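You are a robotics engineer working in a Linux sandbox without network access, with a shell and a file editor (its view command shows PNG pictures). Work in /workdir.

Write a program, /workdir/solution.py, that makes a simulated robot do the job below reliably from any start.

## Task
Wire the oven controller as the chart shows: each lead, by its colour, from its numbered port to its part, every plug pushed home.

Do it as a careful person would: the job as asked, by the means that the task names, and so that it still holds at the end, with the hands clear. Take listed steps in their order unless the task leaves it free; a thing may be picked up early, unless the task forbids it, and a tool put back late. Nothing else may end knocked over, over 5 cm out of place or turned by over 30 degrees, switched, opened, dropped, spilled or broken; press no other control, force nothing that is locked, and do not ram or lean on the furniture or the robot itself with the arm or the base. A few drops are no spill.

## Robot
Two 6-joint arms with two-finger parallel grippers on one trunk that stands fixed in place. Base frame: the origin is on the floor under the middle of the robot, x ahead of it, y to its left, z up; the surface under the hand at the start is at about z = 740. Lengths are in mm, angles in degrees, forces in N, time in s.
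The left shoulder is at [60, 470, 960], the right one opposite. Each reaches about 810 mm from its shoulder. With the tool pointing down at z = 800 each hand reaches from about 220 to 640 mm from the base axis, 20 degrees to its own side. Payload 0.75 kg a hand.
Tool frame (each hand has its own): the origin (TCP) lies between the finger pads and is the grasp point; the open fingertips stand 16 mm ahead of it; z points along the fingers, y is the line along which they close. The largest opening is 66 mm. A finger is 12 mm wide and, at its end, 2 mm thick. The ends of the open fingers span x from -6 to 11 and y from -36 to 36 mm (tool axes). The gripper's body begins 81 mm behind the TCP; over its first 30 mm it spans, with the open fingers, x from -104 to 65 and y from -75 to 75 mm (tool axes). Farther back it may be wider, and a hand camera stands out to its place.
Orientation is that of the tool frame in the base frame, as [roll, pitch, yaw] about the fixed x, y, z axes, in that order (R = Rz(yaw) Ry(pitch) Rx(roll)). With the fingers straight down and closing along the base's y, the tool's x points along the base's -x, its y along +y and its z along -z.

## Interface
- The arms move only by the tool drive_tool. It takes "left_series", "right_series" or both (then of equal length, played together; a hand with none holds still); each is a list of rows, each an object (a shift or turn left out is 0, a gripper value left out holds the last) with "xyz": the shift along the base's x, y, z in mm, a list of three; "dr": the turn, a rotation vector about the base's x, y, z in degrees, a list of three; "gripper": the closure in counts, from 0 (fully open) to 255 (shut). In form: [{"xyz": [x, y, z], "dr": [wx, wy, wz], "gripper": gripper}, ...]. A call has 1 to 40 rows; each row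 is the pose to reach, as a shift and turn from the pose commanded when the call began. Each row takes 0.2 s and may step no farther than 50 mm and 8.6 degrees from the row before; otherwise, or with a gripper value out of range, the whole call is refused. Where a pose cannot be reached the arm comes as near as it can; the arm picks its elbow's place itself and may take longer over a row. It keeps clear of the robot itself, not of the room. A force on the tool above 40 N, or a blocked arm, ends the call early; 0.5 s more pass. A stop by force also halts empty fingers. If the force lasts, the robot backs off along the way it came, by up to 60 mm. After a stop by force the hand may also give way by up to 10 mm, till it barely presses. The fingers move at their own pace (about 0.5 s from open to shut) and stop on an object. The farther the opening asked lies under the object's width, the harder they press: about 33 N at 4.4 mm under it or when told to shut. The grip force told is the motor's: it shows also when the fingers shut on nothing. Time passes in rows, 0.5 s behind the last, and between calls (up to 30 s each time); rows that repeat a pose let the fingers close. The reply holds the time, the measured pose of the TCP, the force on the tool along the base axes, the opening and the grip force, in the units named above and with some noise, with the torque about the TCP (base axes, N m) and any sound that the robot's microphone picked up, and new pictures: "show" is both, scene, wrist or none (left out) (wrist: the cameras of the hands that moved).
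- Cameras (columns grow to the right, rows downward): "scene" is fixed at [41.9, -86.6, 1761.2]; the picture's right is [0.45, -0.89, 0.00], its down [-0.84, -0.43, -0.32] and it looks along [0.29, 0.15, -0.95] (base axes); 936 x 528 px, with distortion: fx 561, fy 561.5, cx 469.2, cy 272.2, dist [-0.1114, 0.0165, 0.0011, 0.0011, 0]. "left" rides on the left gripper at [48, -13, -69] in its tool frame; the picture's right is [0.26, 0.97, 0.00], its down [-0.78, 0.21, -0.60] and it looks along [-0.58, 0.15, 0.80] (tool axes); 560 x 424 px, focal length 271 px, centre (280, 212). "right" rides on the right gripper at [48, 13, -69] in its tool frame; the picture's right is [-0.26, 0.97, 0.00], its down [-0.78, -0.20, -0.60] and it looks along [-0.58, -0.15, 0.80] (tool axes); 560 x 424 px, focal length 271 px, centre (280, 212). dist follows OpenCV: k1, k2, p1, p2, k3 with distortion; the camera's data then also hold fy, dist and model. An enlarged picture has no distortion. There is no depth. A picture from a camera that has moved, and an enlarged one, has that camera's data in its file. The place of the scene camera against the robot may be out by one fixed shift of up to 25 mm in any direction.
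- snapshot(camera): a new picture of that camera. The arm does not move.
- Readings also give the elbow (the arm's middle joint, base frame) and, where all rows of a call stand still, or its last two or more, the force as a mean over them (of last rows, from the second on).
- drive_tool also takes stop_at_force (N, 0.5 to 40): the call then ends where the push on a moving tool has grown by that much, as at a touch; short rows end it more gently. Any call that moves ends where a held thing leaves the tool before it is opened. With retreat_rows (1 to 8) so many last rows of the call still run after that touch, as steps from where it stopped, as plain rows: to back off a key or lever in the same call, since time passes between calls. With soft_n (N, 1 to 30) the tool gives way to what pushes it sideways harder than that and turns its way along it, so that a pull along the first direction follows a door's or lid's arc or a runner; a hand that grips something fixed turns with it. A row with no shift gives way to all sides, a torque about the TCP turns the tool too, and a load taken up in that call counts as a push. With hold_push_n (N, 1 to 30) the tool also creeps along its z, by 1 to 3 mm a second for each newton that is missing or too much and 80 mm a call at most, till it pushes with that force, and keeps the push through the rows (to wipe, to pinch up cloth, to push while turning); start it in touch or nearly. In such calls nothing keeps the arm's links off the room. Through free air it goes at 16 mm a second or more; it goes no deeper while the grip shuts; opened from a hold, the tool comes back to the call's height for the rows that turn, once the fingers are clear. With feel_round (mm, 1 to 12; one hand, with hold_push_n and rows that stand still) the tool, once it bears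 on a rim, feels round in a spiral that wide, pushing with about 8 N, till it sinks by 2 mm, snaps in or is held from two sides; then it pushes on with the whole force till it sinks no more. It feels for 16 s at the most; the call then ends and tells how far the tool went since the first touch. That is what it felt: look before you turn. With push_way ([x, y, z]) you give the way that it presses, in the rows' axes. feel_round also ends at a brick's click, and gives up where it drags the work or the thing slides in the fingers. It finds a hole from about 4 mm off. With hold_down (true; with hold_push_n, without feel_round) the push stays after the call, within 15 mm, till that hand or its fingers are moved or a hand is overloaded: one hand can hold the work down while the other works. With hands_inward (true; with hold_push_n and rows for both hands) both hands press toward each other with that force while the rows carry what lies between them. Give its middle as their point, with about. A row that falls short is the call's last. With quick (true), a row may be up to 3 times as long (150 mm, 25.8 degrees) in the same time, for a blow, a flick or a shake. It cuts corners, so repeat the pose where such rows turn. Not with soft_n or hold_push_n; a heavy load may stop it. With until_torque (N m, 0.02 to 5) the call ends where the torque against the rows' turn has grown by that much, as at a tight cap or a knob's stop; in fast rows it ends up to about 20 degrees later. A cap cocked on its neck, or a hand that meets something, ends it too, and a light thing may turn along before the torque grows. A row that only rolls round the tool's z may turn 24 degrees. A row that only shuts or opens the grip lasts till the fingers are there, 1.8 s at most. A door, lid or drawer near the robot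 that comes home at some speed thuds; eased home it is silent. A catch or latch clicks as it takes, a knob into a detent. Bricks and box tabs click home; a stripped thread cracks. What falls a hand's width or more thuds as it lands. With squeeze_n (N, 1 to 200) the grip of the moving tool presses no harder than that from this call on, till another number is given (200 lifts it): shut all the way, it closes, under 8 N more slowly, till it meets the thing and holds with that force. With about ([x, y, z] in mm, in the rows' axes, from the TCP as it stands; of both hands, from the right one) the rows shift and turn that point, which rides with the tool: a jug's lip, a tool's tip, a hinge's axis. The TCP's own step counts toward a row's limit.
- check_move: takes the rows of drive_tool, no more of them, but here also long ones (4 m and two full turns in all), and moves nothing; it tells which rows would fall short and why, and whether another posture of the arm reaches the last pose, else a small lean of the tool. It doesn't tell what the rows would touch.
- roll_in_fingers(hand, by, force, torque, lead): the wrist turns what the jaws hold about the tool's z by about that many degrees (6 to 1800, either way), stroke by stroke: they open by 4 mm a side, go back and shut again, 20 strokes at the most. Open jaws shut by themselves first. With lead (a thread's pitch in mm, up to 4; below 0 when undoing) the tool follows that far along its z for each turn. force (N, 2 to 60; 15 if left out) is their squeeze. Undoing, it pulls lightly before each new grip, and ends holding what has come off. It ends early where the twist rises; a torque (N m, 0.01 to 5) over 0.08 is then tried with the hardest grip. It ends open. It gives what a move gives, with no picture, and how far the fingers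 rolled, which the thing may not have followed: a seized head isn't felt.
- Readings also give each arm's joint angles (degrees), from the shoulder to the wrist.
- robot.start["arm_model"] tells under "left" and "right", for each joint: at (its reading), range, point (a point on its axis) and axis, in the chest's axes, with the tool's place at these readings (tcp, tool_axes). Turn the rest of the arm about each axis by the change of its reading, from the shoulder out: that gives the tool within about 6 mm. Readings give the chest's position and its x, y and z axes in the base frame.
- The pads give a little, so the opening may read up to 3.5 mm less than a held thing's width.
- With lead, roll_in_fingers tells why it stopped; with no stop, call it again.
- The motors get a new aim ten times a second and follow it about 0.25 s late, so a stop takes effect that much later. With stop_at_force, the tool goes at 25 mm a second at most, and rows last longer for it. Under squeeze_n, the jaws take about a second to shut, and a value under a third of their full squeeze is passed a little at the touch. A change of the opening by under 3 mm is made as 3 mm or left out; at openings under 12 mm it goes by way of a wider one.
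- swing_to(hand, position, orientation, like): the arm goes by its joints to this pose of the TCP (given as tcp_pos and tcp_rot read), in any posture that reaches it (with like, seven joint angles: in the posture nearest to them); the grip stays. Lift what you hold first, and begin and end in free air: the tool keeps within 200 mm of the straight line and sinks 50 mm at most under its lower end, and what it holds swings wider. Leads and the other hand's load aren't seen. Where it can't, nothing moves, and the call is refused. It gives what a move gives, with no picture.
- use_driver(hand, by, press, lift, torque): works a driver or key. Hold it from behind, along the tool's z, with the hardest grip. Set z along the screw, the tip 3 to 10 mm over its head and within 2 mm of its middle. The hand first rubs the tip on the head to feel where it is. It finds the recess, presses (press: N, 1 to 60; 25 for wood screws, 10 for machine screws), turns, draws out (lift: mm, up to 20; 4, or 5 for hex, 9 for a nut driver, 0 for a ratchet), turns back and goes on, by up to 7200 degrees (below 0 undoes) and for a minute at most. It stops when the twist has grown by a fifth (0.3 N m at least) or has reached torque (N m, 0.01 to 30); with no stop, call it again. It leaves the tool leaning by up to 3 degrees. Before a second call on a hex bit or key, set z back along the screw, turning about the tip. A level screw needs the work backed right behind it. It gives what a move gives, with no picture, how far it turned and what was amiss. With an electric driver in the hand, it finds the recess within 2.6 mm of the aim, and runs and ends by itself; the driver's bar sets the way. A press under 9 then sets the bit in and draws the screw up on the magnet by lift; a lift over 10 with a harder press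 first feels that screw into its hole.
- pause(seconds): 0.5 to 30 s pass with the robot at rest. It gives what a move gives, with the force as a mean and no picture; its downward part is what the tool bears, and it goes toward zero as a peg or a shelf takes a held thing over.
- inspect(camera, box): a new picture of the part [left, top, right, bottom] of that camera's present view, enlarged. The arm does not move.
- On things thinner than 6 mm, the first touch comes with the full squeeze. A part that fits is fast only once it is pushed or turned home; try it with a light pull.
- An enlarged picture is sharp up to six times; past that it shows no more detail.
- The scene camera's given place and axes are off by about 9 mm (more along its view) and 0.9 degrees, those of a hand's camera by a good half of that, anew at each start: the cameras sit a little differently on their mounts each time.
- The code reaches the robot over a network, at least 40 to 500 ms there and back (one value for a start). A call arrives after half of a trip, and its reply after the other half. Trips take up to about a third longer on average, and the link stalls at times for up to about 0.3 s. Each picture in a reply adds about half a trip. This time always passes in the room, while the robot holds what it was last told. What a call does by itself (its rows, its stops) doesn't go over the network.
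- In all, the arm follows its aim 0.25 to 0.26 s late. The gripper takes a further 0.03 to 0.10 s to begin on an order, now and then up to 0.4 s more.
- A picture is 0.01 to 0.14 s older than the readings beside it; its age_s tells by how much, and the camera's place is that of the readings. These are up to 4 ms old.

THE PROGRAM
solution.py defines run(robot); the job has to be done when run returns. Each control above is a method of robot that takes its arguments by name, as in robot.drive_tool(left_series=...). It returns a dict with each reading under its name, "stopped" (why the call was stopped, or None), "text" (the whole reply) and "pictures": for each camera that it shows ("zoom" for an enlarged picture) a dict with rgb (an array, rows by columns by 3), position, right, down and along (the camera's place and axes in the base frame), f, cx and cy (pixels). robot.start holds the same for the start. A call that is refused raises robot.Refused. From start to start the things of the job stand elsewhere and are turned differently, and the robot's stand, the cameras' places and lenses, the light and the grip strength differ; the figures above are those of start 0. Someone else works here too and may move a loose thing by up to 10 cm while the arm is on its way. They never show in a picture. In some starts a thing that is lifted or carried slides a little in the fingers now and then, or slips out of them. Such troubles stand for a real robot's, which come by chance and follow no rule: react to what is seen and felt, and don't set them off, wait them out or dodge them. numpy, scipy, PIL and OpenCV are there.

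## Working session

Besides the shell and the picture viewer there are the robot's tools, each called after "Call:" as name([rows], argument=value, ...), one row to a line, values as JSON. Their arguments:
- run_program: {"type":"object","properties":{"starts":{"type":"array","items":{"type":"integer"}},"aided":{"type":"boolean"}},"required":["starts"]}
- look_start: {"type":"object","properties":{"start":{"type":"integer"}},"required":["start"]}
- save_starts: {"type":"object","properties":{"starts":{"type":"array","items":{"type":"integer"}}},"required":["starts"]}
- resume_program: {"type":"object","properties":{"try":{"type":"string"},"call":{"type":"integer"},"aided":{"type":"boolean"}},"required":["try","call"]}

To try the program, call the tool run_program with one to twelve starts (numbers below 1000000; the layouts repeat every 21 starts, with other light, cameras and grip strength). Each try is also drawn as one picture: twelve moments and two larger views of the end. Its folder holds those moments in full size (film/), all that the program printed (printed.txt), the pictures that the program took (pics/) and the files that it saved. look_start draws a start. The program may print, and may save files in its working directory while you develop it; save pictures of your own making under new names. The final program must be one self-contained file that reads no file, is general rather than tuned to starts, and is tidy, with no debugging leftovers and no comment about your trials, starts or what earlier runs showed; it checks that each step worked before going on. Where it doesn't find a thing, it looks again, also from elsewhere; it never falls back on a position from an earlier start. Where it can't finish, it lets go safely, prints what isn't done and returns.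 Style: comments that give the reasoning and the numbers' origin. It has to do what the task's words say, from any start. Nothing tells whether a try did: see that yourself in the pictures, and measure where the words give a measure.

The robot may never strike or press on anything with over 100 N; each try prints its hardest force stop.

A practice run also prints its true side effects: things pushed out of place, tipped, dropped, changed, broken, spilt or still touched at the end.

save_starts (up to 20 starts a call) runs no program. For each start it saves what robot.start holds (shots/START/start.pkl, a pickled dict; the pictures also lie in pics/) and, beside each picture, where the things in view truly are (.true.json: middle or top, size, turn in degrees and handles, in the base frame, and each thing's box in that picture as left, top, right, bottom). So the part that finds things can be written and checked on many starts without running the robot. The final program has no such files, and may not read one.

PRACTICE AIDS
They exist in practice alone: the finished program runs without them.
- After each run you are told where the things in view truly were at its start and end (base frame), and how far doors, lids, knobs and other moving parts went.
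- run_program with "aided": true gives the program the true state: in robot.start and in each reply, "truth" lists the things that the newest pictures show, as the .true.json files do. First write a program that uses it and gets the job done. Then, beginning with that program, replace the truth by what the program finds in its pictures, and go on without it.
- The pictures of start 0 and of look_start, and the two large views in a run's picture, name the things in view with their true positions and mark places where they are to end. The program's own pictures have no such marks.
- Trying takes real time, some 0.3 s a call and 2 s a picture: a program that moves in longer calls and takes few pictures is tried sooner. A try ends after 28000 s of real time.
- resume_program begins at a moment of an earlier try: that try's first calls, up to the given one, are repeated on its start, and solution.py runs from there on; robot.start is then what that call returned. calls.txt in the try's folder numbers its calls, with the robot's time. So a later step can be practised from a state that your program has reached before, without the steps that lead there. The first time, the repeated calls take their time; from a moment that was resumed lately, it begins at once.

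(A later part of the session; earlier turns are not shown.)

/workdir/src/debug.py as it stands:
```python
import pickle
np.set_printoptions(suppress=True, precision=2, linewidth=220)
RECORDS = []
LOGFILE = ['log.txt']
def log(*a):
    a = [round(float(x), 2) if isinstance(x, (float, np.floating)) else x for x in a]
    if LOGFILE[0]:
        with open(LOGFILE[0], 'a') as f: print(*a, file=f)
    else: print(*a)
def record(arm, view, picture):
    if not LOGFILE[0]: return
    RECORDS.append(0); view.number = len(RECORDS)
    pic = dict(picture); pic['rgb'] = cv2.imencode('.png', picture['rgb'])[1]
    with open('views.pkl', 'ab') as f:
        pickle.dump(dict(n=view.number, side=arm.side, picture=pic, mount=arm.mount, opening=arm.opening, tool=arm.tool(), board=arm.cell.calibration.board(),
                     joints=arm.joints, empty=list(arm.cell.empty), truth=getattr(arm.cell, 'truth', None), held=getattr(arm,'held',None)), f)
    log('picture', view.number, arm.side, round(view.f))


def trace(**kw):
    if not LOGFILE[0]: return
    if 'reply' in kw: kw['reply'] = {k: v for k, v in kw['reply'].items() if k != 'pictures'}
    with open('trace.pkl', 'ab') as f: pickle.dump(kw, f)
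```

```bash
cd /workdir && ls -la . src dev && cat build.sh && wc -l src/*
```

```text
.:
total 88
drwxr-xr-x  9 agent agent  4096 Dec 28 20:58 .
drwxr-xr-x 22 root  root   4096 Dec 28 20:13 ..
-rwxr-xr-x  1 agent agent   222 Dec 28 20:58 build.sh
drwxr-xr-x  2 agent agent  4096 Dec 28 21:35 dev
-rw-r--r--  1 agent agent  1881 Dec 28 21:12 lib0.py
-rw-r--r--  1 agent agent   611 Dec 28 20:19 mont.py
drwxr-xr-x  2 agent agent  4096 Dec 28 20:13 pics
drwxr-xr-x 16 agent agent  4096 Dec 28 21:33 runs
drwxr-xr-x 22 agent agent  4096 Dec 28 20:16 shots
-rw-r--r--  1 agent agent 35443 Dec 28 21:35 solution.py
drwxr-xr-x  2 agent agent  4096 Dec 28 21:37 src
drwxr-xr-x  3 agent agent  4096 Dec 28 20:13 start0
drwxr-xr-x  2 agent agent  4096 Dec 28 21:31 tmp

dev:
total 140
drwxr-xr-x 2 agent agent 4096 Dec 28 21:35 .
drwxr-xr-x 9 agent agent 4096 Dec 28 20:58 ..
-rw-r--r-- 1 agent agent 6361 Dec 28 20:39 board0.py
-rw-r--r-- 1 agent agent 1918 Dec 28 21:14 common.py
-rw-r--r-- 1 agent agent 2706 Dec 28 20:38 core0.py
-rw-r--r-- 1 agent agent 1067 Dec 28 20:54 fing0.py
-rw-r--r-- 1 agent agent 1007 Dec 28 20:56 kin0.py
-rw-r--r-- 1 agent agent 8184 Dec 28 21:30 old_e_hand.py
-rw-r--r-- 1 agent agent 2422 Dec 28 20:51 plug0.py
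-rw-r--r-- 1 agent agent 1755 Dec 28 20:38 t1.py
-rw-r--r-- 1 agent agent 1491 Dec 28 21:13 t10.py
-rw-r--r-- 1 agent agent  683 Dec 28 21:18 t11.py
-rw-r--r-- 1 agent agent 1200 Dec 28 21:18 t12.py
-rw-r--r-- 1 agent agent  321 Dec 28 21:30 t13.py
-rw-r--r-- 1 agent agent  912 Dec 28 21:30 t14.py
-rw-r--r-- 1 agent agent  915 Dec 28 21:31 t15.py
-rw-r--r-- 1 agent agent  840 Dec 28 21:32 t16.py
-rw-r--r-- 1 agent agent  742 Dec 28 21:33 t17.py
-rw-r--r-- 1 agent agent 1119 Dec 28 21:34 t18.py
-rw-r--r-- 1 agent agent  986 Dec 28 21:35 t19.py
-rw-r--r-- 1 agent agent 1684 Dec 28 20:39 t2.py
-rw-r--r-- 1 agent agent 3968 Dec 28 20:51 t3.py
-rw-r--r-- 1 agent agent 3609 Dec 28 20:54 t4.py
-rw-r--r-- 1 agent agent 1774 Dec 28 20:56 t5.py
-rw-r--r-- 1 agent agent  483 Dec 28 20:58 t6.py
-rw-r--r-- 1 agent agent  922 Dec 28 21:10 t7.py
-rw-r--r-- 1 agent agent  938 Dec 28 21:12 t8.py
-rw-r--r-- 1 agent agent 1068 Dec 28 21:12 t9.py
-rw-r--r-- 1 agent agent 2208 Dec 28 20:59 x1.py
-rw-r--r-- 1 agent agent 1042 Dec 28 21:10 x2.py
-rw-r--r-- 1 agent agent 1510 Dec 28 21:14 x3.py
-rw-r--r-- 1 agent agent 1328 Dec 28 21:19 x4.py
-rw-r--r-- 1 agent agent  683 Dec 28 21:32 x5.py

src:
total 64
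drwxr-xr-x 2 agent agent  4096 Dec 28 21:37 .
drwxr-xr-x 9 agent agent  4096 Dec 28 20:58 ..
-rw-r--r-- 1 agent agent  2059 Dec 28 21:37 a_geometry.py
-rw-r--r-- 1 agent agent  7718 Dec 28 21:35 b_fitting.py
-rw-r--r-- 1 agent agent 13419 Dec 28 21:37 c_models.py
-rw-r--r-- 1 agent agent  6789 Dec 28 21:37 d_arms.py
-rw-r--r-- 1 agent agent  1098 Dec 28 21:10 debug.py
-rw-r--r-- 1 agent agent  7946 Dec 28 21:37 e_seeing.py
-rw-r--r-- 1 agent agent  6700 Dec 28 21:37 f_hand.py
#!/bin/bash
# dev build: parts + debug + optional test file
cd /workdir; cat src/a_*.py src/debug.py src/[b-c]_*.py src/d_*.py src/[e-z]_*.py $@ > solution.py; python3 -c "import ast;ast.parse(open('solution.py').read())"
   83 src/a_geometry.py
  159 src/b_fitting.py
  254 src/c_models.py
  150 src/d_arms.py
   23 src/debug.py
  148 src/e_seeing.py
  127 src/f_hand.py
  944 total
```

```bash
cd /workdir && cat src/a_geometry.py src/debug.py src/b_fitting.py
```

```text
from collections import namedtuple

import cv2
import numpy as np
from scipy.spatial.transform import Rotation

# ---------------------------------------------------------------- poses
# A pose is a 4 x 4 matrix. A small change of pose is six numbers: a rotation
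# vector in degrees and a shift in mm.


def unit(v):
    v = np.asarray(v, float)
    return v / (np.linalg.norm(v, axis=-1, keepdims=True) + 1e-12)


def turn(rotvec):
    return Rotation.from_rotvec(np.array(rotvec, float), degrees=True).as_matrix()


def pose(position=(0, 0, 0), heading=0.0, pitch=0.0, roll=0.0):
    """Pose whose x axis has this heading and points up by pitch."""
    T = np.eye(4)
    T[:3, :3] = Rotation.from_euler("xyz", [roll, -pitch, heading], degrees=True).as_matrix()
    T[:3, 3] = position
    return T


def frame(axes, position):
    """Pose from axes (columns) that may be a little out of square."""
    u, _, vt = np.linalg.svd(np.array(axes, float))
    T = pose(position)
    T[:3, :3] = u @ vt
    return T


def inv(T):
    return np.linalg.inv(T)


def carry(T, points):
    return np.asarray(points, float) @ T[:3, :3].T + T[:3, 3]


def nudge(T, change):
    """T turned about its own origin and shifted, in its parent's axes."""
    moved = T.copy()
    moved[:3, :3] = turn(change[:3]) @ T[:3, :3]
    moved[:3, 3] += change[3:]
    return moved


def shifted(T, shift):
    return pose(shift) @ T


def gap(goal, T):
    """The change that nudges T onto goal."""
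    rotvec = Rotation.from_matrix(goal[:3, :3] @ T[:3, :3].T).as_rotvec(degrees=True)
    return np.r_[rotvec, goal[:3, 3] - T[:3, 3]]


def apart(A, B):
    return np.linalg.norm(A[:3, 3] - B[:3, 3])


def heading_of(T):
    return np.degrees(np.arctan2(T[1, 0], T[0, 0]))


def pitch_of(T):
    return np.degrees(np.arcsin(np.clip(T[2, 0], -1, 1)))


def wrapped(angle):
    return (angle + 180) % 360 - 180


def spaced(a, b, count):
    """Points evenly spread between a and b, without the ends."""
    return np.linspace(np.array(a, float), np.array(b, float), count + 2)[1:-1]


import pickle
np.set_printoptions(suppress=True, precision=2, linewidth=220)
RECORDS = []
LOGFILE = ['log.txt']
def log(*a):
    a = [round(float(x), 2) if isinstance(x, (float, np.floating)) else x for x in a]
    if LOGFILE[0]:
        with open(LOGFILE[0], 'a') as f: print(*a, file=f)
    else: print(*a)
def record(arm, view, picture):
    if not LOGFILE[0]: return
    RECORDS.append(0); view.number = len(RECORDS)
    pic = dict(picture); pic['rgb'] = cv2.imencode('.png', picture['rgb'])[1]
    with open('views.pkl', 'ab') as f:
        pickle.dump(dict(n=view.number, side=arm.side, picture=pic, mount=arm.mount, opening=arm.opening, tool=arm.tool(), board=arm.cell.calibration.board(),
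                     joints=arm.joints, empty=list(arm.cell.empty), truth=getattr(arm.cell, 'truth', None), held=getattr(arm,'held',None)), f)
    log('picture', view.number, arm.side, round(view.f))


def trace(**kw):
    if not LOGFILE[0]: return
    if 'reply' in kw: kw['reply'] = {k: v for k, v in kw['reply'].items() if k != 'pictures'}
    with open('trace.pkl', 'ab') as f: pickle.dump(kw, f)
# ---------------------------------------------------------------- pictures


def tone(rgb):
    """Brightness and two hue values as logarithms, so that exposure and colour
    cast only add a constant. The 12 keeps the grain of dark pixels down."""
    r, g, b = np.moveaxis(np.log(np.asarray(rgb, np.float32) + 12), -1, 0)
    return np.stack([(r + g + b) / 3, r - g, g - b], -1)


def sample(image, uv):
    """Image values at sub-pixel places."""
    flat = np.float32(uv).reshape(-1, uv.shape[-2], 2)
    values = cv2.remap(image, flat[..., 0], flat[..., 1], cv2.INTER_LINEAR,
                       borderMode=cv2.BORDER_REPLICATE)
    return values.reshape(uv.shape[:-1] + image.shape[2:])


class View:
    """A picture with its lens. free marks the pixels that no finger hides."""

    def __init__(self, picture):
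        self.f = float(picture["f"])
        self.centre = np.array([picture["cx"], picture["cy"]], float)
        rgb = picture["rgb"]
        if "dist" in picture:
            lens = np.array([[self.f, 0, self.centre[0]],
                             [0, picture.get("fy", self.f), self.centre[1]], [0, 0, 1]])
            square = lens.copy()
            square[1, 1] = self.f
            rgb = cv2.undistort(rgb, lens, np.array(picture["dist"], float), None, square)
        self.rgb = rgb.astype(np.float32)
        self.size = np.array(rgb.shape[1::-1])
        self.free = np.ones(rgb.shape[:2], np.float32)
        axes = np.column_stack([picture["right"], picture["down"], picture["along"]])
        self.told = frame(axes, picture["position"])

    def pixels(self, camera, points):
        seen = (np.asarray(points, float) - camera[:3, 3]) @ camera[:3, :3]
        return self.project(seen)

    def project(self, seen):
        return self.centre + self.f * seen[..., :2] / np.maximum(seen[..., 2:], 1e-3)

    def pixels_for(self, camera, changes, points):
        """The points' pixels for each of many changes of the camera's pose."""
        eyes, axes = camera[:3, 3] + changes[:, 3:], turn(changes[:, :3]) @ camera[:3, :3]
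        return np.clip(self.project((points - eyes[:, None]) @ axes), -9, 9999)

    def rays(self, camera, uv):
        flat = (np.asarray(uv, float) - self.centre) / self.f
        return np.concatenate([flat, np.ones_like(flat[..., :1])], -1) @ camera[:3, :3].T

    def shows(self, uv):
        inside = ((uv > 2) & (uv < self.size - 3)).all(-1)
        return inside & (sample(self.free, np.clip(uv, -9, 9999)) > 0.5)

    def tones(self):
        """Tone of each pixel against the grey that fills most of a picture: the table."""
        tones = tone(self.rgb)
        some = tones[::4, ::4][self.free[::4, ::4] > 0.5]
        grey = some[(np.hypot(some[:, 1], some[:, 2]) < 0.22) & (some[:, 0] > 4.2)]
        return tones - np.median(grey if len(grey) > 50 else some, axis=0)


class Outline:
    """Points on a thing's visible edges, each with the edge's direction, the way
    out of the thing, and how the colour changes that way (zero: unknown)."""

    def __init__(self):
        self.pieces = []

    def add(self, points, along, outward, step=(0, 0, 0), keep=True):
        columns = [np.broadcast_to(np.array(c, float), points.shape)
                   for c in (points, along, outward, unit(step))]
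        self.pieces.append(np.stack(columns)[:, np.broadcast_to(keep, len(points))])

    def arrays(self):
        return np.concatenate(self.pieces, axis=1)


def find_edges(view, uv, normals, steps, reach):
    """Offset along each normal to the best edge within reach pixels, and its strength."""
    t = np.arange(-reach - 1, reach + 1.01, 0.5)
    line = uv[:, None] + t[:, None] * normals[:, None]
    sideways = normals[:, None, ::-1] * [1, -1]
    profile = sum(sample(view.rgb, line + k * sideways) for k in (-1, 0, 1)) / 3
    slope = profile[:, 2:] - profile[:, :-2]
    strength = np.where(steps.any(1)[:, None], (slope * steps[:, None]).sum(2),
                        np.linalg.norm(slope, axis=2))
    before, here, after, t = strength[:, :-2], strength[:, 1:-1], strength[:, 2:], t[2:-2]
    peaks = np.where((here >= before) & (here > after), here, 0)
    best = np.argmax(peaks * np.exp(-0.5 * (t / (0.8 * reach + 0.5)) ** 2), axis=1)
    at = np.arange(len(uv)), best
    bend = np.minimum(before[at] - 2 * here[at] + after[at], -1e-6)
    return t[best] + np.clip(0.25 * (before[at] - after[at]) / bend, -0.5, 0.5), peaks[at]


class Fit:
    """Lays a model's outline on the edges of pictures from one camera pose.

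    outline(eye) gives the model's edges as seen from eye, camera(x) the camera's
    pose in the model's frame for unknowns x, which are 0 with covariance prior
    beforehand. The search narrows through reaches (pixels). Afterwards x and
    covariance hold the result, found the count of points that lie on an edge,
    and share their part of all that should show."""

    NOISE = 0.6  # pixels; edges scatter by 0.2, but neighbours err alike

    def __init__(self, views, outline, camera, prior, reaches, start=None):
        self.x = np.zeros(len(prior)) if start is None else np.array(start, float)
        self.covariance, self.found, self.share = prior, 0, 0.0
        belief = np.linalg.inv(prior)
        for reach in reaches:
            eye = camera(self.x)
            others = [camera(self.x + 0.01 * e) for e in np.eye(len(prior))]
            model = outline(eye[:3, 3])
            measured = [self.measure(view, model, eye, others, reach) for view in views]
            slopes, offsets, trust = (np.concatenate(m) for m in zip(*measured))
            if len(offsets) < 6:
                return
            change = np.zeros(len(prior))
            for width in np.geomspace(reach, max(reach / 4, 1.0), 6):
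                weight = trust / (1 + ((offsets - slopes @ change) / width) ** 2) ** 2
                weight /= max(self.NOISE, 0.15 * reach) ** 2
                information = slopes.T @ (weight[:, None] * slopes) + belief
                change = np.linalg.solve(information, slopes.T @ (weight * offsets) - belief @ self.x)
            self.x = self.x + change
        on_edge = (np.abs(offsets - slopes @ change) < 1.0) & (trust > 0.3)
        self.covariance = np.linalg.inv(information)
        self.found, self.share = int(on_edge.sum()), float(on_edge.mean())

    @staticmethod
    def measure(view, model, eye, others, reach):
        points, along, outward, steps = model[:, view.shows(view.pixels(eye, model[0]))]
        if not len(points):
            return np.zeros((0, len(others))), np.zeros(0), np.zeros(0)
        uv = view.pixels(eye, points)
        normals = unit(view.pixels(eye, points + 0.1 * along) - uv)[:, ::-1] * [1, -1]
        normals *= np.sign(((view.pixels(eye, points + 0.1 * outward) - uv) * normals).sum(1))[:, None]
        offsets, strength = find_edges(view, uv, normals, steps, reach)
        slopes = np.stack([((view.pixels(o, points) - uv) * normals).sum(1) for o in others], 1)
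        # Grain alone makes slopes of up to 4 grey levels a pixel.
        return slopes / 0.01, offsets, np.clip(strength / 4 - 1, 0, 1)


def search(score, spread, rounds, seed=0):
    """Best x of score(many x), by drawing ever closer round the best so far."""
    random = np.random.default_rng(seed)
    best = np.zeros((1, len(spread)))
    for scale, count in rounds:
        drawn = best[random.integers(len(best), size=count)]
        x = np.vstack([best, drawn + random.normal(size=drawn.shape) * spread * scale])
        scores = np.concatenate([score(part) for part in np.array_split(x, 1 + len(x) // 500)])
        order = np.argsort(-scores)
        best = x[order[:max(3, int(25 * scale))]]
    return best[0], scores[order[0]]
```

```bash
cd /workdir && cat src/c_models.py src/d_arms.py
```

```text
# ---------------------------------------------------------------- the board
# All work is laid out in the board's frame: the origin is on the table under
# port 3, x runs into the board, y to the left, z up. The sizes are measured
# from enlarged pictures; where the board stands is found anew on each run.

SOCKET_Z, SOCKET_RADIUS = 40.0, 3.6
PLATE_TOP, PLATE_ENDS, ROUNDING = 8.0, (-461.0, 382.0), 4.7
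LABEL_Z = (63.9, 82.2)
DISPLAY = (20.8, 94.3, 79.3, 103.1)
KNOBS = {"SONDA": 160.0, "GAS": 115.0, "FAISCA": 148.0, "ALARME": 135.0}  # tops of what stands on the boxes
# name: middle y, width, depth, top, label width, colour (the table being grey 115)
BOXES = {
    "FONTE": (310.0, 99.6, 80.5, 89.4, 58.3, (40, 42, 46)),
    "SONDA": (185.0, 69.8, 80.5, 89.4, 58.3, (45, 80, 130)),
    "controller": (0.0, 210.0, 90.3, 109.4, 0, (150, 150, 150)),
    "GAS": (-195.0, 74.9, 80.5, 89.4, 58.3, (140, 115, 25)),
    "FAISCA": (-300.0, 69.8, 80.5, 89.4, 58.3, (120, 35, 35)),
    "ALARME": (-398.5, 63.2, 72.1, 89.2, 50.8, (85, 92, 105)),
}
PARTS = [name for name in BOXES if name != "controller"]
SOCKETS = {f"port {n}": 40.0 * (3 - n) for n in range(1, 6)}
SOCKETS.update({name: BOXES[name][0] for name in PARTS})
CORNERS = np.array([[[0, y - w / 2, PLATE_TOP], [depth, y + w / 2, top]]
                    for y, w, depth, top, _, _ in BOXES.values()])
LIGHTER, DARKER, LESS_BROWN = (1, 1, 1), (-1, -1, -1), (0, 0.4, 1)
X, Y, Z = np.eye(3)


def clear_of_boxes(points, eye):
    """Which points no box hides from eye."""
    way = (eye - points)[:, None] + 1e-9
    near = (CORNERS[:, 0] + 1.5 - points[:, None]) / way
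    far = (CORNERS[:, 1] - 1.5 - points[:, None]) / way
    enters, leaves = np.minimum(near, far).max(2), np.maximum(near, far).min(2)
    return ~((leaves > enters) & (leaves > 0)).any(1)


def board_outline(eye, empty=tuple(SOCKETS)):
    """Empty sockets, labels, the display, the plate's foot and the boxes' silhouettes."""
    outline = Outline()
    angle = np.linspace(0, 2 * np.pi, 16, endpoint=False)
    ring = np.outer(np.cos(angle), Y) + np.outer(np.sin(angle), Z)
    for name in empty:
        middle = np.array([0, SOCKETS[name], SOCKET_Z])
        outline.add(middle + SOCKET_RADIUS * ring, np.cross(X, ring), ring, LIGHTER)
    labels = [(y - w / 2, y + w / 2, *LABEL_Z, DARKER) for y, _, _, _, w, _ in BOXES.values() if w]
    for y0, y1, z0, z1, step in labels + [(*DISPLAY, LIGHTER)]:
        for z, out in ((z0, -Z), (z1, Z)):
            outline.add(spaced([0, y0, z], [0, y1, z], 12), Y, out, step)
        for y, out in ((y0, -Y), (y1, Y)):
            outline.add(spaced([0, y, z0], [0, y, z1], 6), Z, out, step)
    foot = spaced([0.5, PLATE_ENDS[0], 0.8], [0.5, PLATE_ENDS[1], 0.8], 100)
    outline.add(foot, Y, -X - Z, LESS_BROWN)
    # A rounded edge shows where the line of sight grazes it.
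    for core in CORNERS + [[ROUNDING], [-ROUNDING]]:
        for axis, along in enumerate((X, Y, Z)):
            for ends in ((0, 0), (0, 1), (1, 0), (1, 1)):
                pick = np.insert(ends, axis, 0)
                start = core[pick, range(3)]
                length = core[1, axis] - core[0, axis]
                out = (2 * pick - 1) * (1 - along)
                grazing = unit(np.cross(along, start - eye))
                grazing *= np.sign(grazing @ out)
                if (grazing * out > -1e-9).all():
                    edge = spaced(start, start + length * along, int(length / 9))
                    outline.add(edge + ROUNDING * grazing, along, grazing)
    model = outline.arrays()
    return model[:, clear_of_boxes(model[0], eye)]


def board_patches(eye):
    """Points on the board's faces with their tones, for a first rough match."""
    points, colours = [], []

    def patch(low, high, colour, pitch=9.0):
        grid = [spaced(a, b, max(1, int((b - a) / pitch))) for a, b in zip(low, high)]
        grid = np.stack(np.meshgrid(*grid), -1).reshape(-1, 3)
        points.append(grid)
        colours.append(np.tile(colour, (len(grid), 1)))

    for (low, high), (y, _, _, top, label, colour) in zip(CORNERS, BOXES.values()):
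        patch(low, [0, high[1], 53 if label else 30], colour)
        patch([0, low[1], top], high, 1.25 * np.array(colour), 14)
        if label:
            patch([0, y - label / 2, LABEL_Z[0]], [0, y + label / 2, LABEL_Z[1]], (130, 130, 130), 6)
    patch([0, DISPLAY[0], DISPLAY[2]], [0, DISPLAY[1], DISPLAY[3]], (40, 35, 35), 7)
    patch([0, PLATE_ENDS[0], 5], [0, PLATE_ENDS[1], 5], (125, 98, 70))
    patch([-22, PLATE_ENDS[0], 0], [-22, PLATE_ENDS[1], 0], (115, 115, 115))
    for (left, _), (_, right) in zip(CORNERS, CORNERS[1:]):
        patch([0, right[1], PLATE_TOP], [30, left[1], PLATE_TOP], (110, 85, 60), 7)
    points, colours = np.vstack(points), np.vstack(colours)
    seen = clear_of_boxes(points, eye)
    return points[seen], tone(colours[seen]) - tone([115, 115, 115])


def likeness(tones, expected, width=0.25):
    """1 where tones match, falling to 0; brightness counts half, as shading changes it."""
    return np.exp(-0.5 * (((tones - expected) * [0.5, 1, 1]) ** 2).sum(-1) / width ** 2)


# ---------------------------------------------------------------- a plug
# Its frame: the origin in the middle of the coloured barrel, x along the pin.
# Barrel 14 by 28 mm, pin 30 mm, black sleeve 10 mm.

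BARREL_RADIUS, BARREL_HALF = 7.0, 13.9
PIN_RADIUS, PIN_TIP = 3.1, 43.5
SLEEVE_END, SLEEVE_RADII = -24.0, (3.0, 3.85)
# colour: its two hue values against the table's grey (medians of some 40 plugs each)
HUES = {"red": (1.0, 0.07), "green": (-0.75, 0.55), "blue": (-0.4, -0.56), "yellow": (0.18, 1.1)}
COLOURS = [*HUES, "white"]
# colour: how red, green and blue change from the barrel to something grey
FADING = {"red": (-2, 1, 1), "green": (1, -1.6, 0.4), "blue": (1, 0.3, -1.5),
          "yellow": (-0.7, -0.6, 1.3), "white": DARKER}


def colour_maps(tones, surround):
    """For each lead colour, 0 to 1 for how well each pixel has it. Shade and gloss
    weaken a hue but do not turn it. White is grey that is a fifth or more
    brighter than the table round it."""
    hue, maps = tones[..., 1:], {}
    for colour, (a, b) in HUES.items():
        along, across = (hue @ way / (a * a + b * b) for way in ((a, b), (-b, a)))
        maps[colour] = np.clip(4 * along - 1, 0, 1) * np.clip(3 - 8 * np.abs(across) / (0.4 + np.abs(along)), 0, 1)
    grey = np.clip(3 - 15 * np.linalg.norm(hue, axis=-1), 0, 1)
    maps["white"] = grey * np.clip(8 * (tones[..., 0] - surround) - 1, 0, 1)
    return {colour: np.float32(shares) for colour, shares in maps.items()}


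def plug_outline(eye, colour, pin=True):
    outline = Outline()
    distance = np.hypot(eye[1], eye[2])
    toward = np.array([0, eye[1], eye[2]]) / distance
    across = np.cross(X, toward)

    def sides(x0, x1, r0, r1, count, step):
        x, r = spaced(x0, x1, count)[:, None], spaced(r0, r1, count)[:, None]
        taper = (r1 - r0) / (x1 - x0)
        cosine = np.clip((r0 + taper * (eye[0] - x0)) / distance, -0.95, 0.95)
        for side in (-1, 1):
            out = cosine * toward + side * np.sqrt(1 - cosine ** 2) * across
            outline.add(x * X + r * out, X + taper * out, out, step)

    def rim(x, radius, facing, count, step):
        # Of an end that faces the eye the far half is silhouette, else the near half.
        angle = np.linspace(-1.15, 1.15, count) + np.pi * (facing * (eye[0] - x) > 0)
        out = np.outer(np.cos(angle), toward) + np.outer(np.sin(angle), across)
        along = np.cross(X, out)
        corner = (x - 0.8 * facing) * X + (radius - 0.8) * out  # rims are rounded by 0.8 mm
        grazing = unit(np.cross(along, corner - eye))
        grazing *= np.sign((grazing * (facing * X + out)).sum(1))[:, None]
        outline.add(corner + 0.8 * grazing, along, grazing, step)

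    sides(-BARREL_HALF + 1, BARREL_HALF - 1, BARREL_RADIUS, BARREL_RADIUS, 14, FADING[colour])
    for facing in (-1, 1):
        rim(facing * BARREL_HALF, BARREL_RADIUS, facing, 13, FADING[colour])
    if pin:
        sides(BARREL_HALF, PIN_TIP, PIN_RADIUS, PIN_RADIUS, 12, (0, 0, 0))
        rim(PIN_TIP, PIN_RADIUS, 1, 9, (0, 0, 0))
    sides(SLEEVE_END, -BARREL_HALF, *SLEEVE_RADII, 6, LIGHTER)
    if eye[0] < -BARREL_HALF:
        angle = np.linspace(-1.3, 1.3, 11)
        out = np.outer(np.cos(angle), toward) + np.outer(np.sin(angle), across)
        outline.add(-(BARREL_HALF + 0.3) * X + SLEEVE_RADII[1] * out, np.cross(X, out), out, LIGHTER)
    # Drop the points whose line of sight runs through another piece of the plug.
    model = outline.arrays()
    sight = model[0][:, None] + np.linspace(0.5, 40, 40)[:, None] * unit(eye - model[0])[:, None]
    joints = [SLEEVE_END, -BARREL_HALF, BARREL_HALF, PIN_TIP + 0.1]
    piece = np.searchsorted(joints, sight[..., 0])
    radius = np.array([2.6, 3.7, BARREL_RADIUS + 0.2, PIN_RADIUS + 0.2, 0])[piece]
    other = piece != np.searchsorted(joints, model[0][:, :1])
    return model[:, ~(other & (np.hypot(sight[..., 1], sight[..., 2]) < radius)).any(1)]


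# ---------------------------------------------------------------- the fingers
# Each is a wedge, measured from pictures at several openings (tool frame).

WIDEST = 66.0
TIP_FRONT, TIP_BACK, TIP_Z, TIP_THICK = -1.8, 8.1, 16.0, 2.06
FRONT_EDGE = np.array([-0.355, 0.098, -1])  # from the tip up the inner face
BACK_EDGE = np.array([0.204, 0.426, -1])  # from the tip up the outer face


def finger_outline(opening):
    outline = Outline()
    for side in (-1, 1):
        mirror = np.array([1, side, 1])
        front = np.array([TIP_FRONT, opening / 2, TIP_Z]) * mirror
        back = np.array([TIP_BACK, opening / 2, TIP_Z]) * mirror
        outer = back + side * TIP_THICK * Y
        outline.add(spaced(front, front + 44 * FRONT_EDGE * mirror, 20), FRONT_EDGE * mirror, -side * Y, LIGHTER)
        outline.add(spaced(outer, outer + 32 * BACK_EDGE * mirror, 20), BACK_EDGE * mirror, side * Y + Z, LIGHTER)
        outline.add(spaced(front, back, 10), X, -side * Y, LIGHTER)
    return outline.arrays()


def clear_of_fingers(points, eye, opening):
    """Which points between the fingers they do not hide from eye."""
    sight = points[:, None] + np.linspace(0.02, 0.6, 40)[:, None] * (eye - points)[:, None]
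    x, y, up = sight[..., 0], np.abs(sight[..., 1]) - opening / 2, TIP_Z - sight[..., 2]
    return ~((up > 0) & (x > TIP_FRONT + up * FRONT_EDGE[0] - 0.5) & (x < TIP_BACK + up * BACK_EDGE[0] + 0.5)
             & (y > up * FRONT_EDGE[1] - 0.3) & (y < TIP_THICK + up * BACK_EDGE[1])).any(1)


def mask_fingers(view, mount, opening, margin=0.5):
    """Takes the fingers, grown by margin mm, and their round roots out of view.free."""
    for side in (-1, 1):
        def section(up):
            front, back = TIP_FRONT + up * FRONT_EDGE[0], TIP_BACK + up * BACK_EDGE[0]
            inner = opening / 2 + up * FRONT_EDGE[1] - margin
            outer = opening / 2 + TIP_THICK + up * BACK_EDGE[1] + margin
            return [(x, side * y, TIP_Z - up) for x in (front - margin, back + margin) for y in (inner, outer)]
        root = [(x, side * (opening / 2 + y), z) for x, z in ((29, -42), (29, -60), (10, -30), (-25, -70))
                for y in (8, 60)]
        for solid in (section(-margin) + section(80), root):
            uv = np.clip(view.pixels(mount, solid), -5000, 5000)
            cv2.fillConvexPoly(view.free, cv2.convexHull(np.int32(np.round(uv))), 0)


FINGERS_DOWN = np.diag([-1.0, 1, -1, 1])


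def hand_pose(position=(0, 0, 0), heading=0.0, lean=0.0):
    """The tool with its fingers down, their tips swung forward by lean."""
    return pose(position, heading, lean) @ FINGERS_DOWN


def grip_on_plug(lean, along=0.0, heading=0.0):
    """The tool's pose in a lying plug's frame: the middle of the fingertips' 10 mm
    on the barrel, and their lower corner 1 mm over the table."""
    past_axis = (BARREL_RADIUS - 1 - 5 * np.sin(np.radians(lean))) / np.cos(np.radians(lean))
    return hand_pose((along, 0, 0), heading, lean) @ pose((-(TIP_FRONT + TIP_BACK) / 2, 0, past_axis - TIP_Z))


def hand_points(opening):
    """Points on the parts of the hand that could touch the board, as the other hand's camera shows them."""
    def sheet(xs, ys, z):
        return [(x, y, z) for x in np.linspace(*xs, 4) for y in np.arange(ys[0], ys[1] + 1, 12.5)]
    fingers = [(x, side * (opening / 2 + y), TIP_Z - up) for up in range(0, 70, 8) for side in (-1, 1)
               for x in (TIP_FRONT + up * FRONT_EDGE[0], TIP_BACK + up * BACK_EDGE[0])
               for y in (0, TIP_THICK + min(up, 40) * BACK_EDGE[1])]
    rail, housing = sheet((-30, 30), (-75, 75), -81), sheet((-104, -55), (-25, 25), -100)
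    return np.array(fingers + rail + housing + sheet((40, 65), (-25, 25), -62))


def clearance(tool, points, wired):
    """How far these points of the hand stay from the board and the plugs in it."""
    solids = [*CORNERS, [[0, PLATE_ENDS[0], 0], [100, PLATE_ENDS[1], PLATE_TOP]]]
    solids += [[[22, SOCKETS[name] - 18, 0], [58, SOCKETS[name] + 18, top]] for name, top in KNOBS.items()]
    solids += [[[SLEEVE_END - BARREL_HALF, SOCKETS[name] - BARREL_RADIUS, SOCKET_Z - BARREL_RADIUS],
                [0, SOCKETS[name] + BARREL_RADIUS, SOCKET_Z + BARREL_RADIUS]] for name in wired]
    solids, points = np.array(solids), carry(tool, points)[:, None]
    return np.maximum(solids[:, 0] - points, points - solids[:, 1]).max(2).min()


# ---------------------------------------------------------------- the arms

TURNING = [0, 1, 3, 4, 5, 6]  # the third of the seven joint readings is fixed


class Kinematics:
    """The arm as robot.start describes it, in the base frame."""

    def __init__(self, model, chest):
        self.rest = np.array(model["at"])[TURNING]
        self.points = carry(chest, model["point"])[TURNING]
        self.axes = unit(np.array(model["axis"])[TURNING]) @ chest[:3, :3].T
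        self.tool = chest @ frame(np.transpose(model["tool_axes"]), model["tcp"])
        self.shoulder = self.points[1]
        chain = [self.shoulder, self.points[2], self.points[4], self.tool[:3, 3]]
        self.upper, self.fore, self.hand = np.linalg.norm(np.diff(chain, axis=0), axis=1)

    def forward(self, joints):
        """The tool's pose, and its change for a degree of each joint."""
        T, axes, points = np.eye(4), [], []
        for axis, point, R in zip(self.axes, self.points, turn(self.axes * (joints - self.rest)[:, None])):
            axes.append(T[:3, :3] @ axis)
            points.append(carry(T, point))
            link = pose(point - R @ point)
            link[:3, :3] = R
            T = T @ link
        T = T @ self.tool
        return T, np.vstack([np.transpose(axes), np.radians(np.cross(axes, T[:3, 3] - points)).T])

    def inverse(self, goal, joints):
        """The joint angles for goal, in the posture of the given ones."""
        for _ in range(40):
            T, slopes = self.forward(joints)
            step = np.linalg.solve(slopes.T @ slopes + 1e-3 * np.eye(6), slopes.T @ gap(goal, T))
            joints = joints + step / max(1, np.abs(step).max() / 15)
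            if np.abs(step).max() < 1e-3:
                break
        return joints

    def strain(self, T):
        """0 for an easy pose, about 1 near the limits, infinite past them. A
        stretched arm reads much friction as force, and a straight wrist has to
        spin for every small move."""
        wrist = T[:3, 3] - self.hand * T[:3, 2] - self.shoulder
        reach = np.linalg.norm(wrist)
        slack = self.upper + self.fore - reach
        if slack < 22 or reach < 170:
            return np.inf
        out = unit(wrist * [1, 1, 0])
        rise = np.arcsin(wrist[2] / reach) - np.arccos(
            (reach ** 2 + self.fore ** 2 - self.upper ** 2) / (2 * reach * self.fore))
        forearm, under = np.cos(rise) * out + np.sin(rise) * Z, np.sin(rise) * out - np.cos(rise) * Z
        bend = np.degrees(np.arccos(np.clip(forearm @ T[:3, 2], -1, 1)))
        # The hand must not lean past the forearm, nor face backward: either winds a joint up.
        if bend < 14 or under @ T[:3, 2] < -0.03 or out @ T[:3, 0] > 0.5:
            return np.inf
        return (max(0, 110 - slack) / 75) ** 2 + (max(0, 24 - bend) / 12) ** 2


class Calibration:
    """A Kalman filter for where the board stands and what the joints' readings
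    are off by. Each arm has six steady offsets, and six small ones that hold only
    near the posture of its last picture (sag and play)."""

    STEADY = np.array([1.5, 1.5, 1.5, 3.0, 3.0, 3.0])  # degrees; the hand is off by 2 to 6
    LOCAL = np.array([0.10, 0.15, 0.25, 0.25, 0.2, 0.25])  # scatter left by steady offsets

    def __init__(self, place, heading):
        self.state = np.r_[heading, place, np.zeros(24)]
        # The scene camera places the board to about 25 mm; the table's height is given.
        spread = np.r_[2.0, 25, 25, 3, self.STEADY, self.LOCAL, self.STEADY, self.LOCAL]
        self.covariance = np.diag(spread ** 2)
        self.posture = {}

    @staticmethod
    def slots(side):
        first = 4 if side == "left" else 16
        return slice(first, first + 6), slice(first + 6, first + 12)

    def board(self):
        return pose(self.state[1:4], self.state[0])

    def memory(self, side, joints):
        return np.exp(-np.linalg.norm(joints - self.posture.get(side, joints)) / 50)

    def offsets(self, side, joints):
        steady, local = self.slots(side)
        return self.state[steady] + self.memory(side, joints) * self.state[local]

    def predict(self, arm):
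        """The camera's pose on the board, its slopes to the state, and its covariance."""
        steady, local = self.slots(arm.side)
        kept = max(self.memory(arm.side, arm.joints) - 0.01, 0)
        self.posture[arm.side] = arm.joints
        self.state[local] *= kept
        self.covariance[local] *= kept
        self.covariance[:, local] *= kept
        self.covariance[local, local] += np.diag((1 - kept ** 2) * self.LOCAL ** 2)
        camera = arm.camera()
        slopes = np.zeros((6, len(self.state)))
        for k in [*range(4), *range(steady.start, steady.stop)]:
            self.state[k] += 0.01
            slopes[:, k] = gap(arm.camera(), camera) / 0.01
            self.state[k] -= 0.01
        slopes[:, local] = slopes[:, steady]
        return camera, slopes, slopes @ self.covariance @ slopes.T + 1e-4 * np.eye(6)

    def update(self, slopes, prior, fit):
        gain = self.covariance @ slopes.T @ np.linalg.inv(prior)
        self.state += gain @ fit.x
        self.covariance -= gain @ (prior - fit.covariance) @ gain.T




class Play:
    """How far each joint trails its command. Friction holds a joint until the
    command is half a band ahead of the band's middle, which gravity shifts. Both
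    are learnt from every free move, by a Kalman filter for each joint."""

    HALF = np.array([0.16, 1.0, 0.42, 0.27, 0.23, 0.05])  # degrees, from moves to and fro
    SCATTER = np.array([0.10, 0.13, 0.15, 0.3, 0.2, 0.35])  # what this model leaves unexplained

    def __init__(self):
        self.state = np.c_[np.zeros(6), self.HALF]
        self.covariance = np.array([np.diag([1.0, 0.2 * half]) ** 2 for half in self.HALF])

    @staticmethod
    def ways(step):
        """Each joint's direction; one that is as good as there rests inside its band."""
        return np.clip(step / 0.06, -1, 1)

    def lead(self, ways):
        return self.state[:, 0] + ways * self.state[:, 1]

    def doubt(self):
        self.covariance[:, 0, 0] += 0.5 ** 2

    def learn(self, ways, lags, travel):
        self.covariance[:, 0, 0] += 0.04 ** 2 + (0.015 * travel) ** 2
        self.covariance[:, 1, 1] += (0.002 * travel * self.HALF) ** 2
        for j in np.flatnonzero(np.abs(ways) > 0.5):
            slopes = np.array([1, ways[j]])
            spread = self.covariance[j] @ slopes
            gain = spread / (slopes @ spread + self.SCATTER[j] ** 2)
            bound = 3 * np.sqrt(slopes @ spread + self.SCATTER[j] ** 2)  # more is a tug, not friction
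            self.state[j] += gain * np.clip(lags[j] - slopes @ self.state[j], -bound, bound)
            self.covariance[j] -= np.outer(gain, spread)
```

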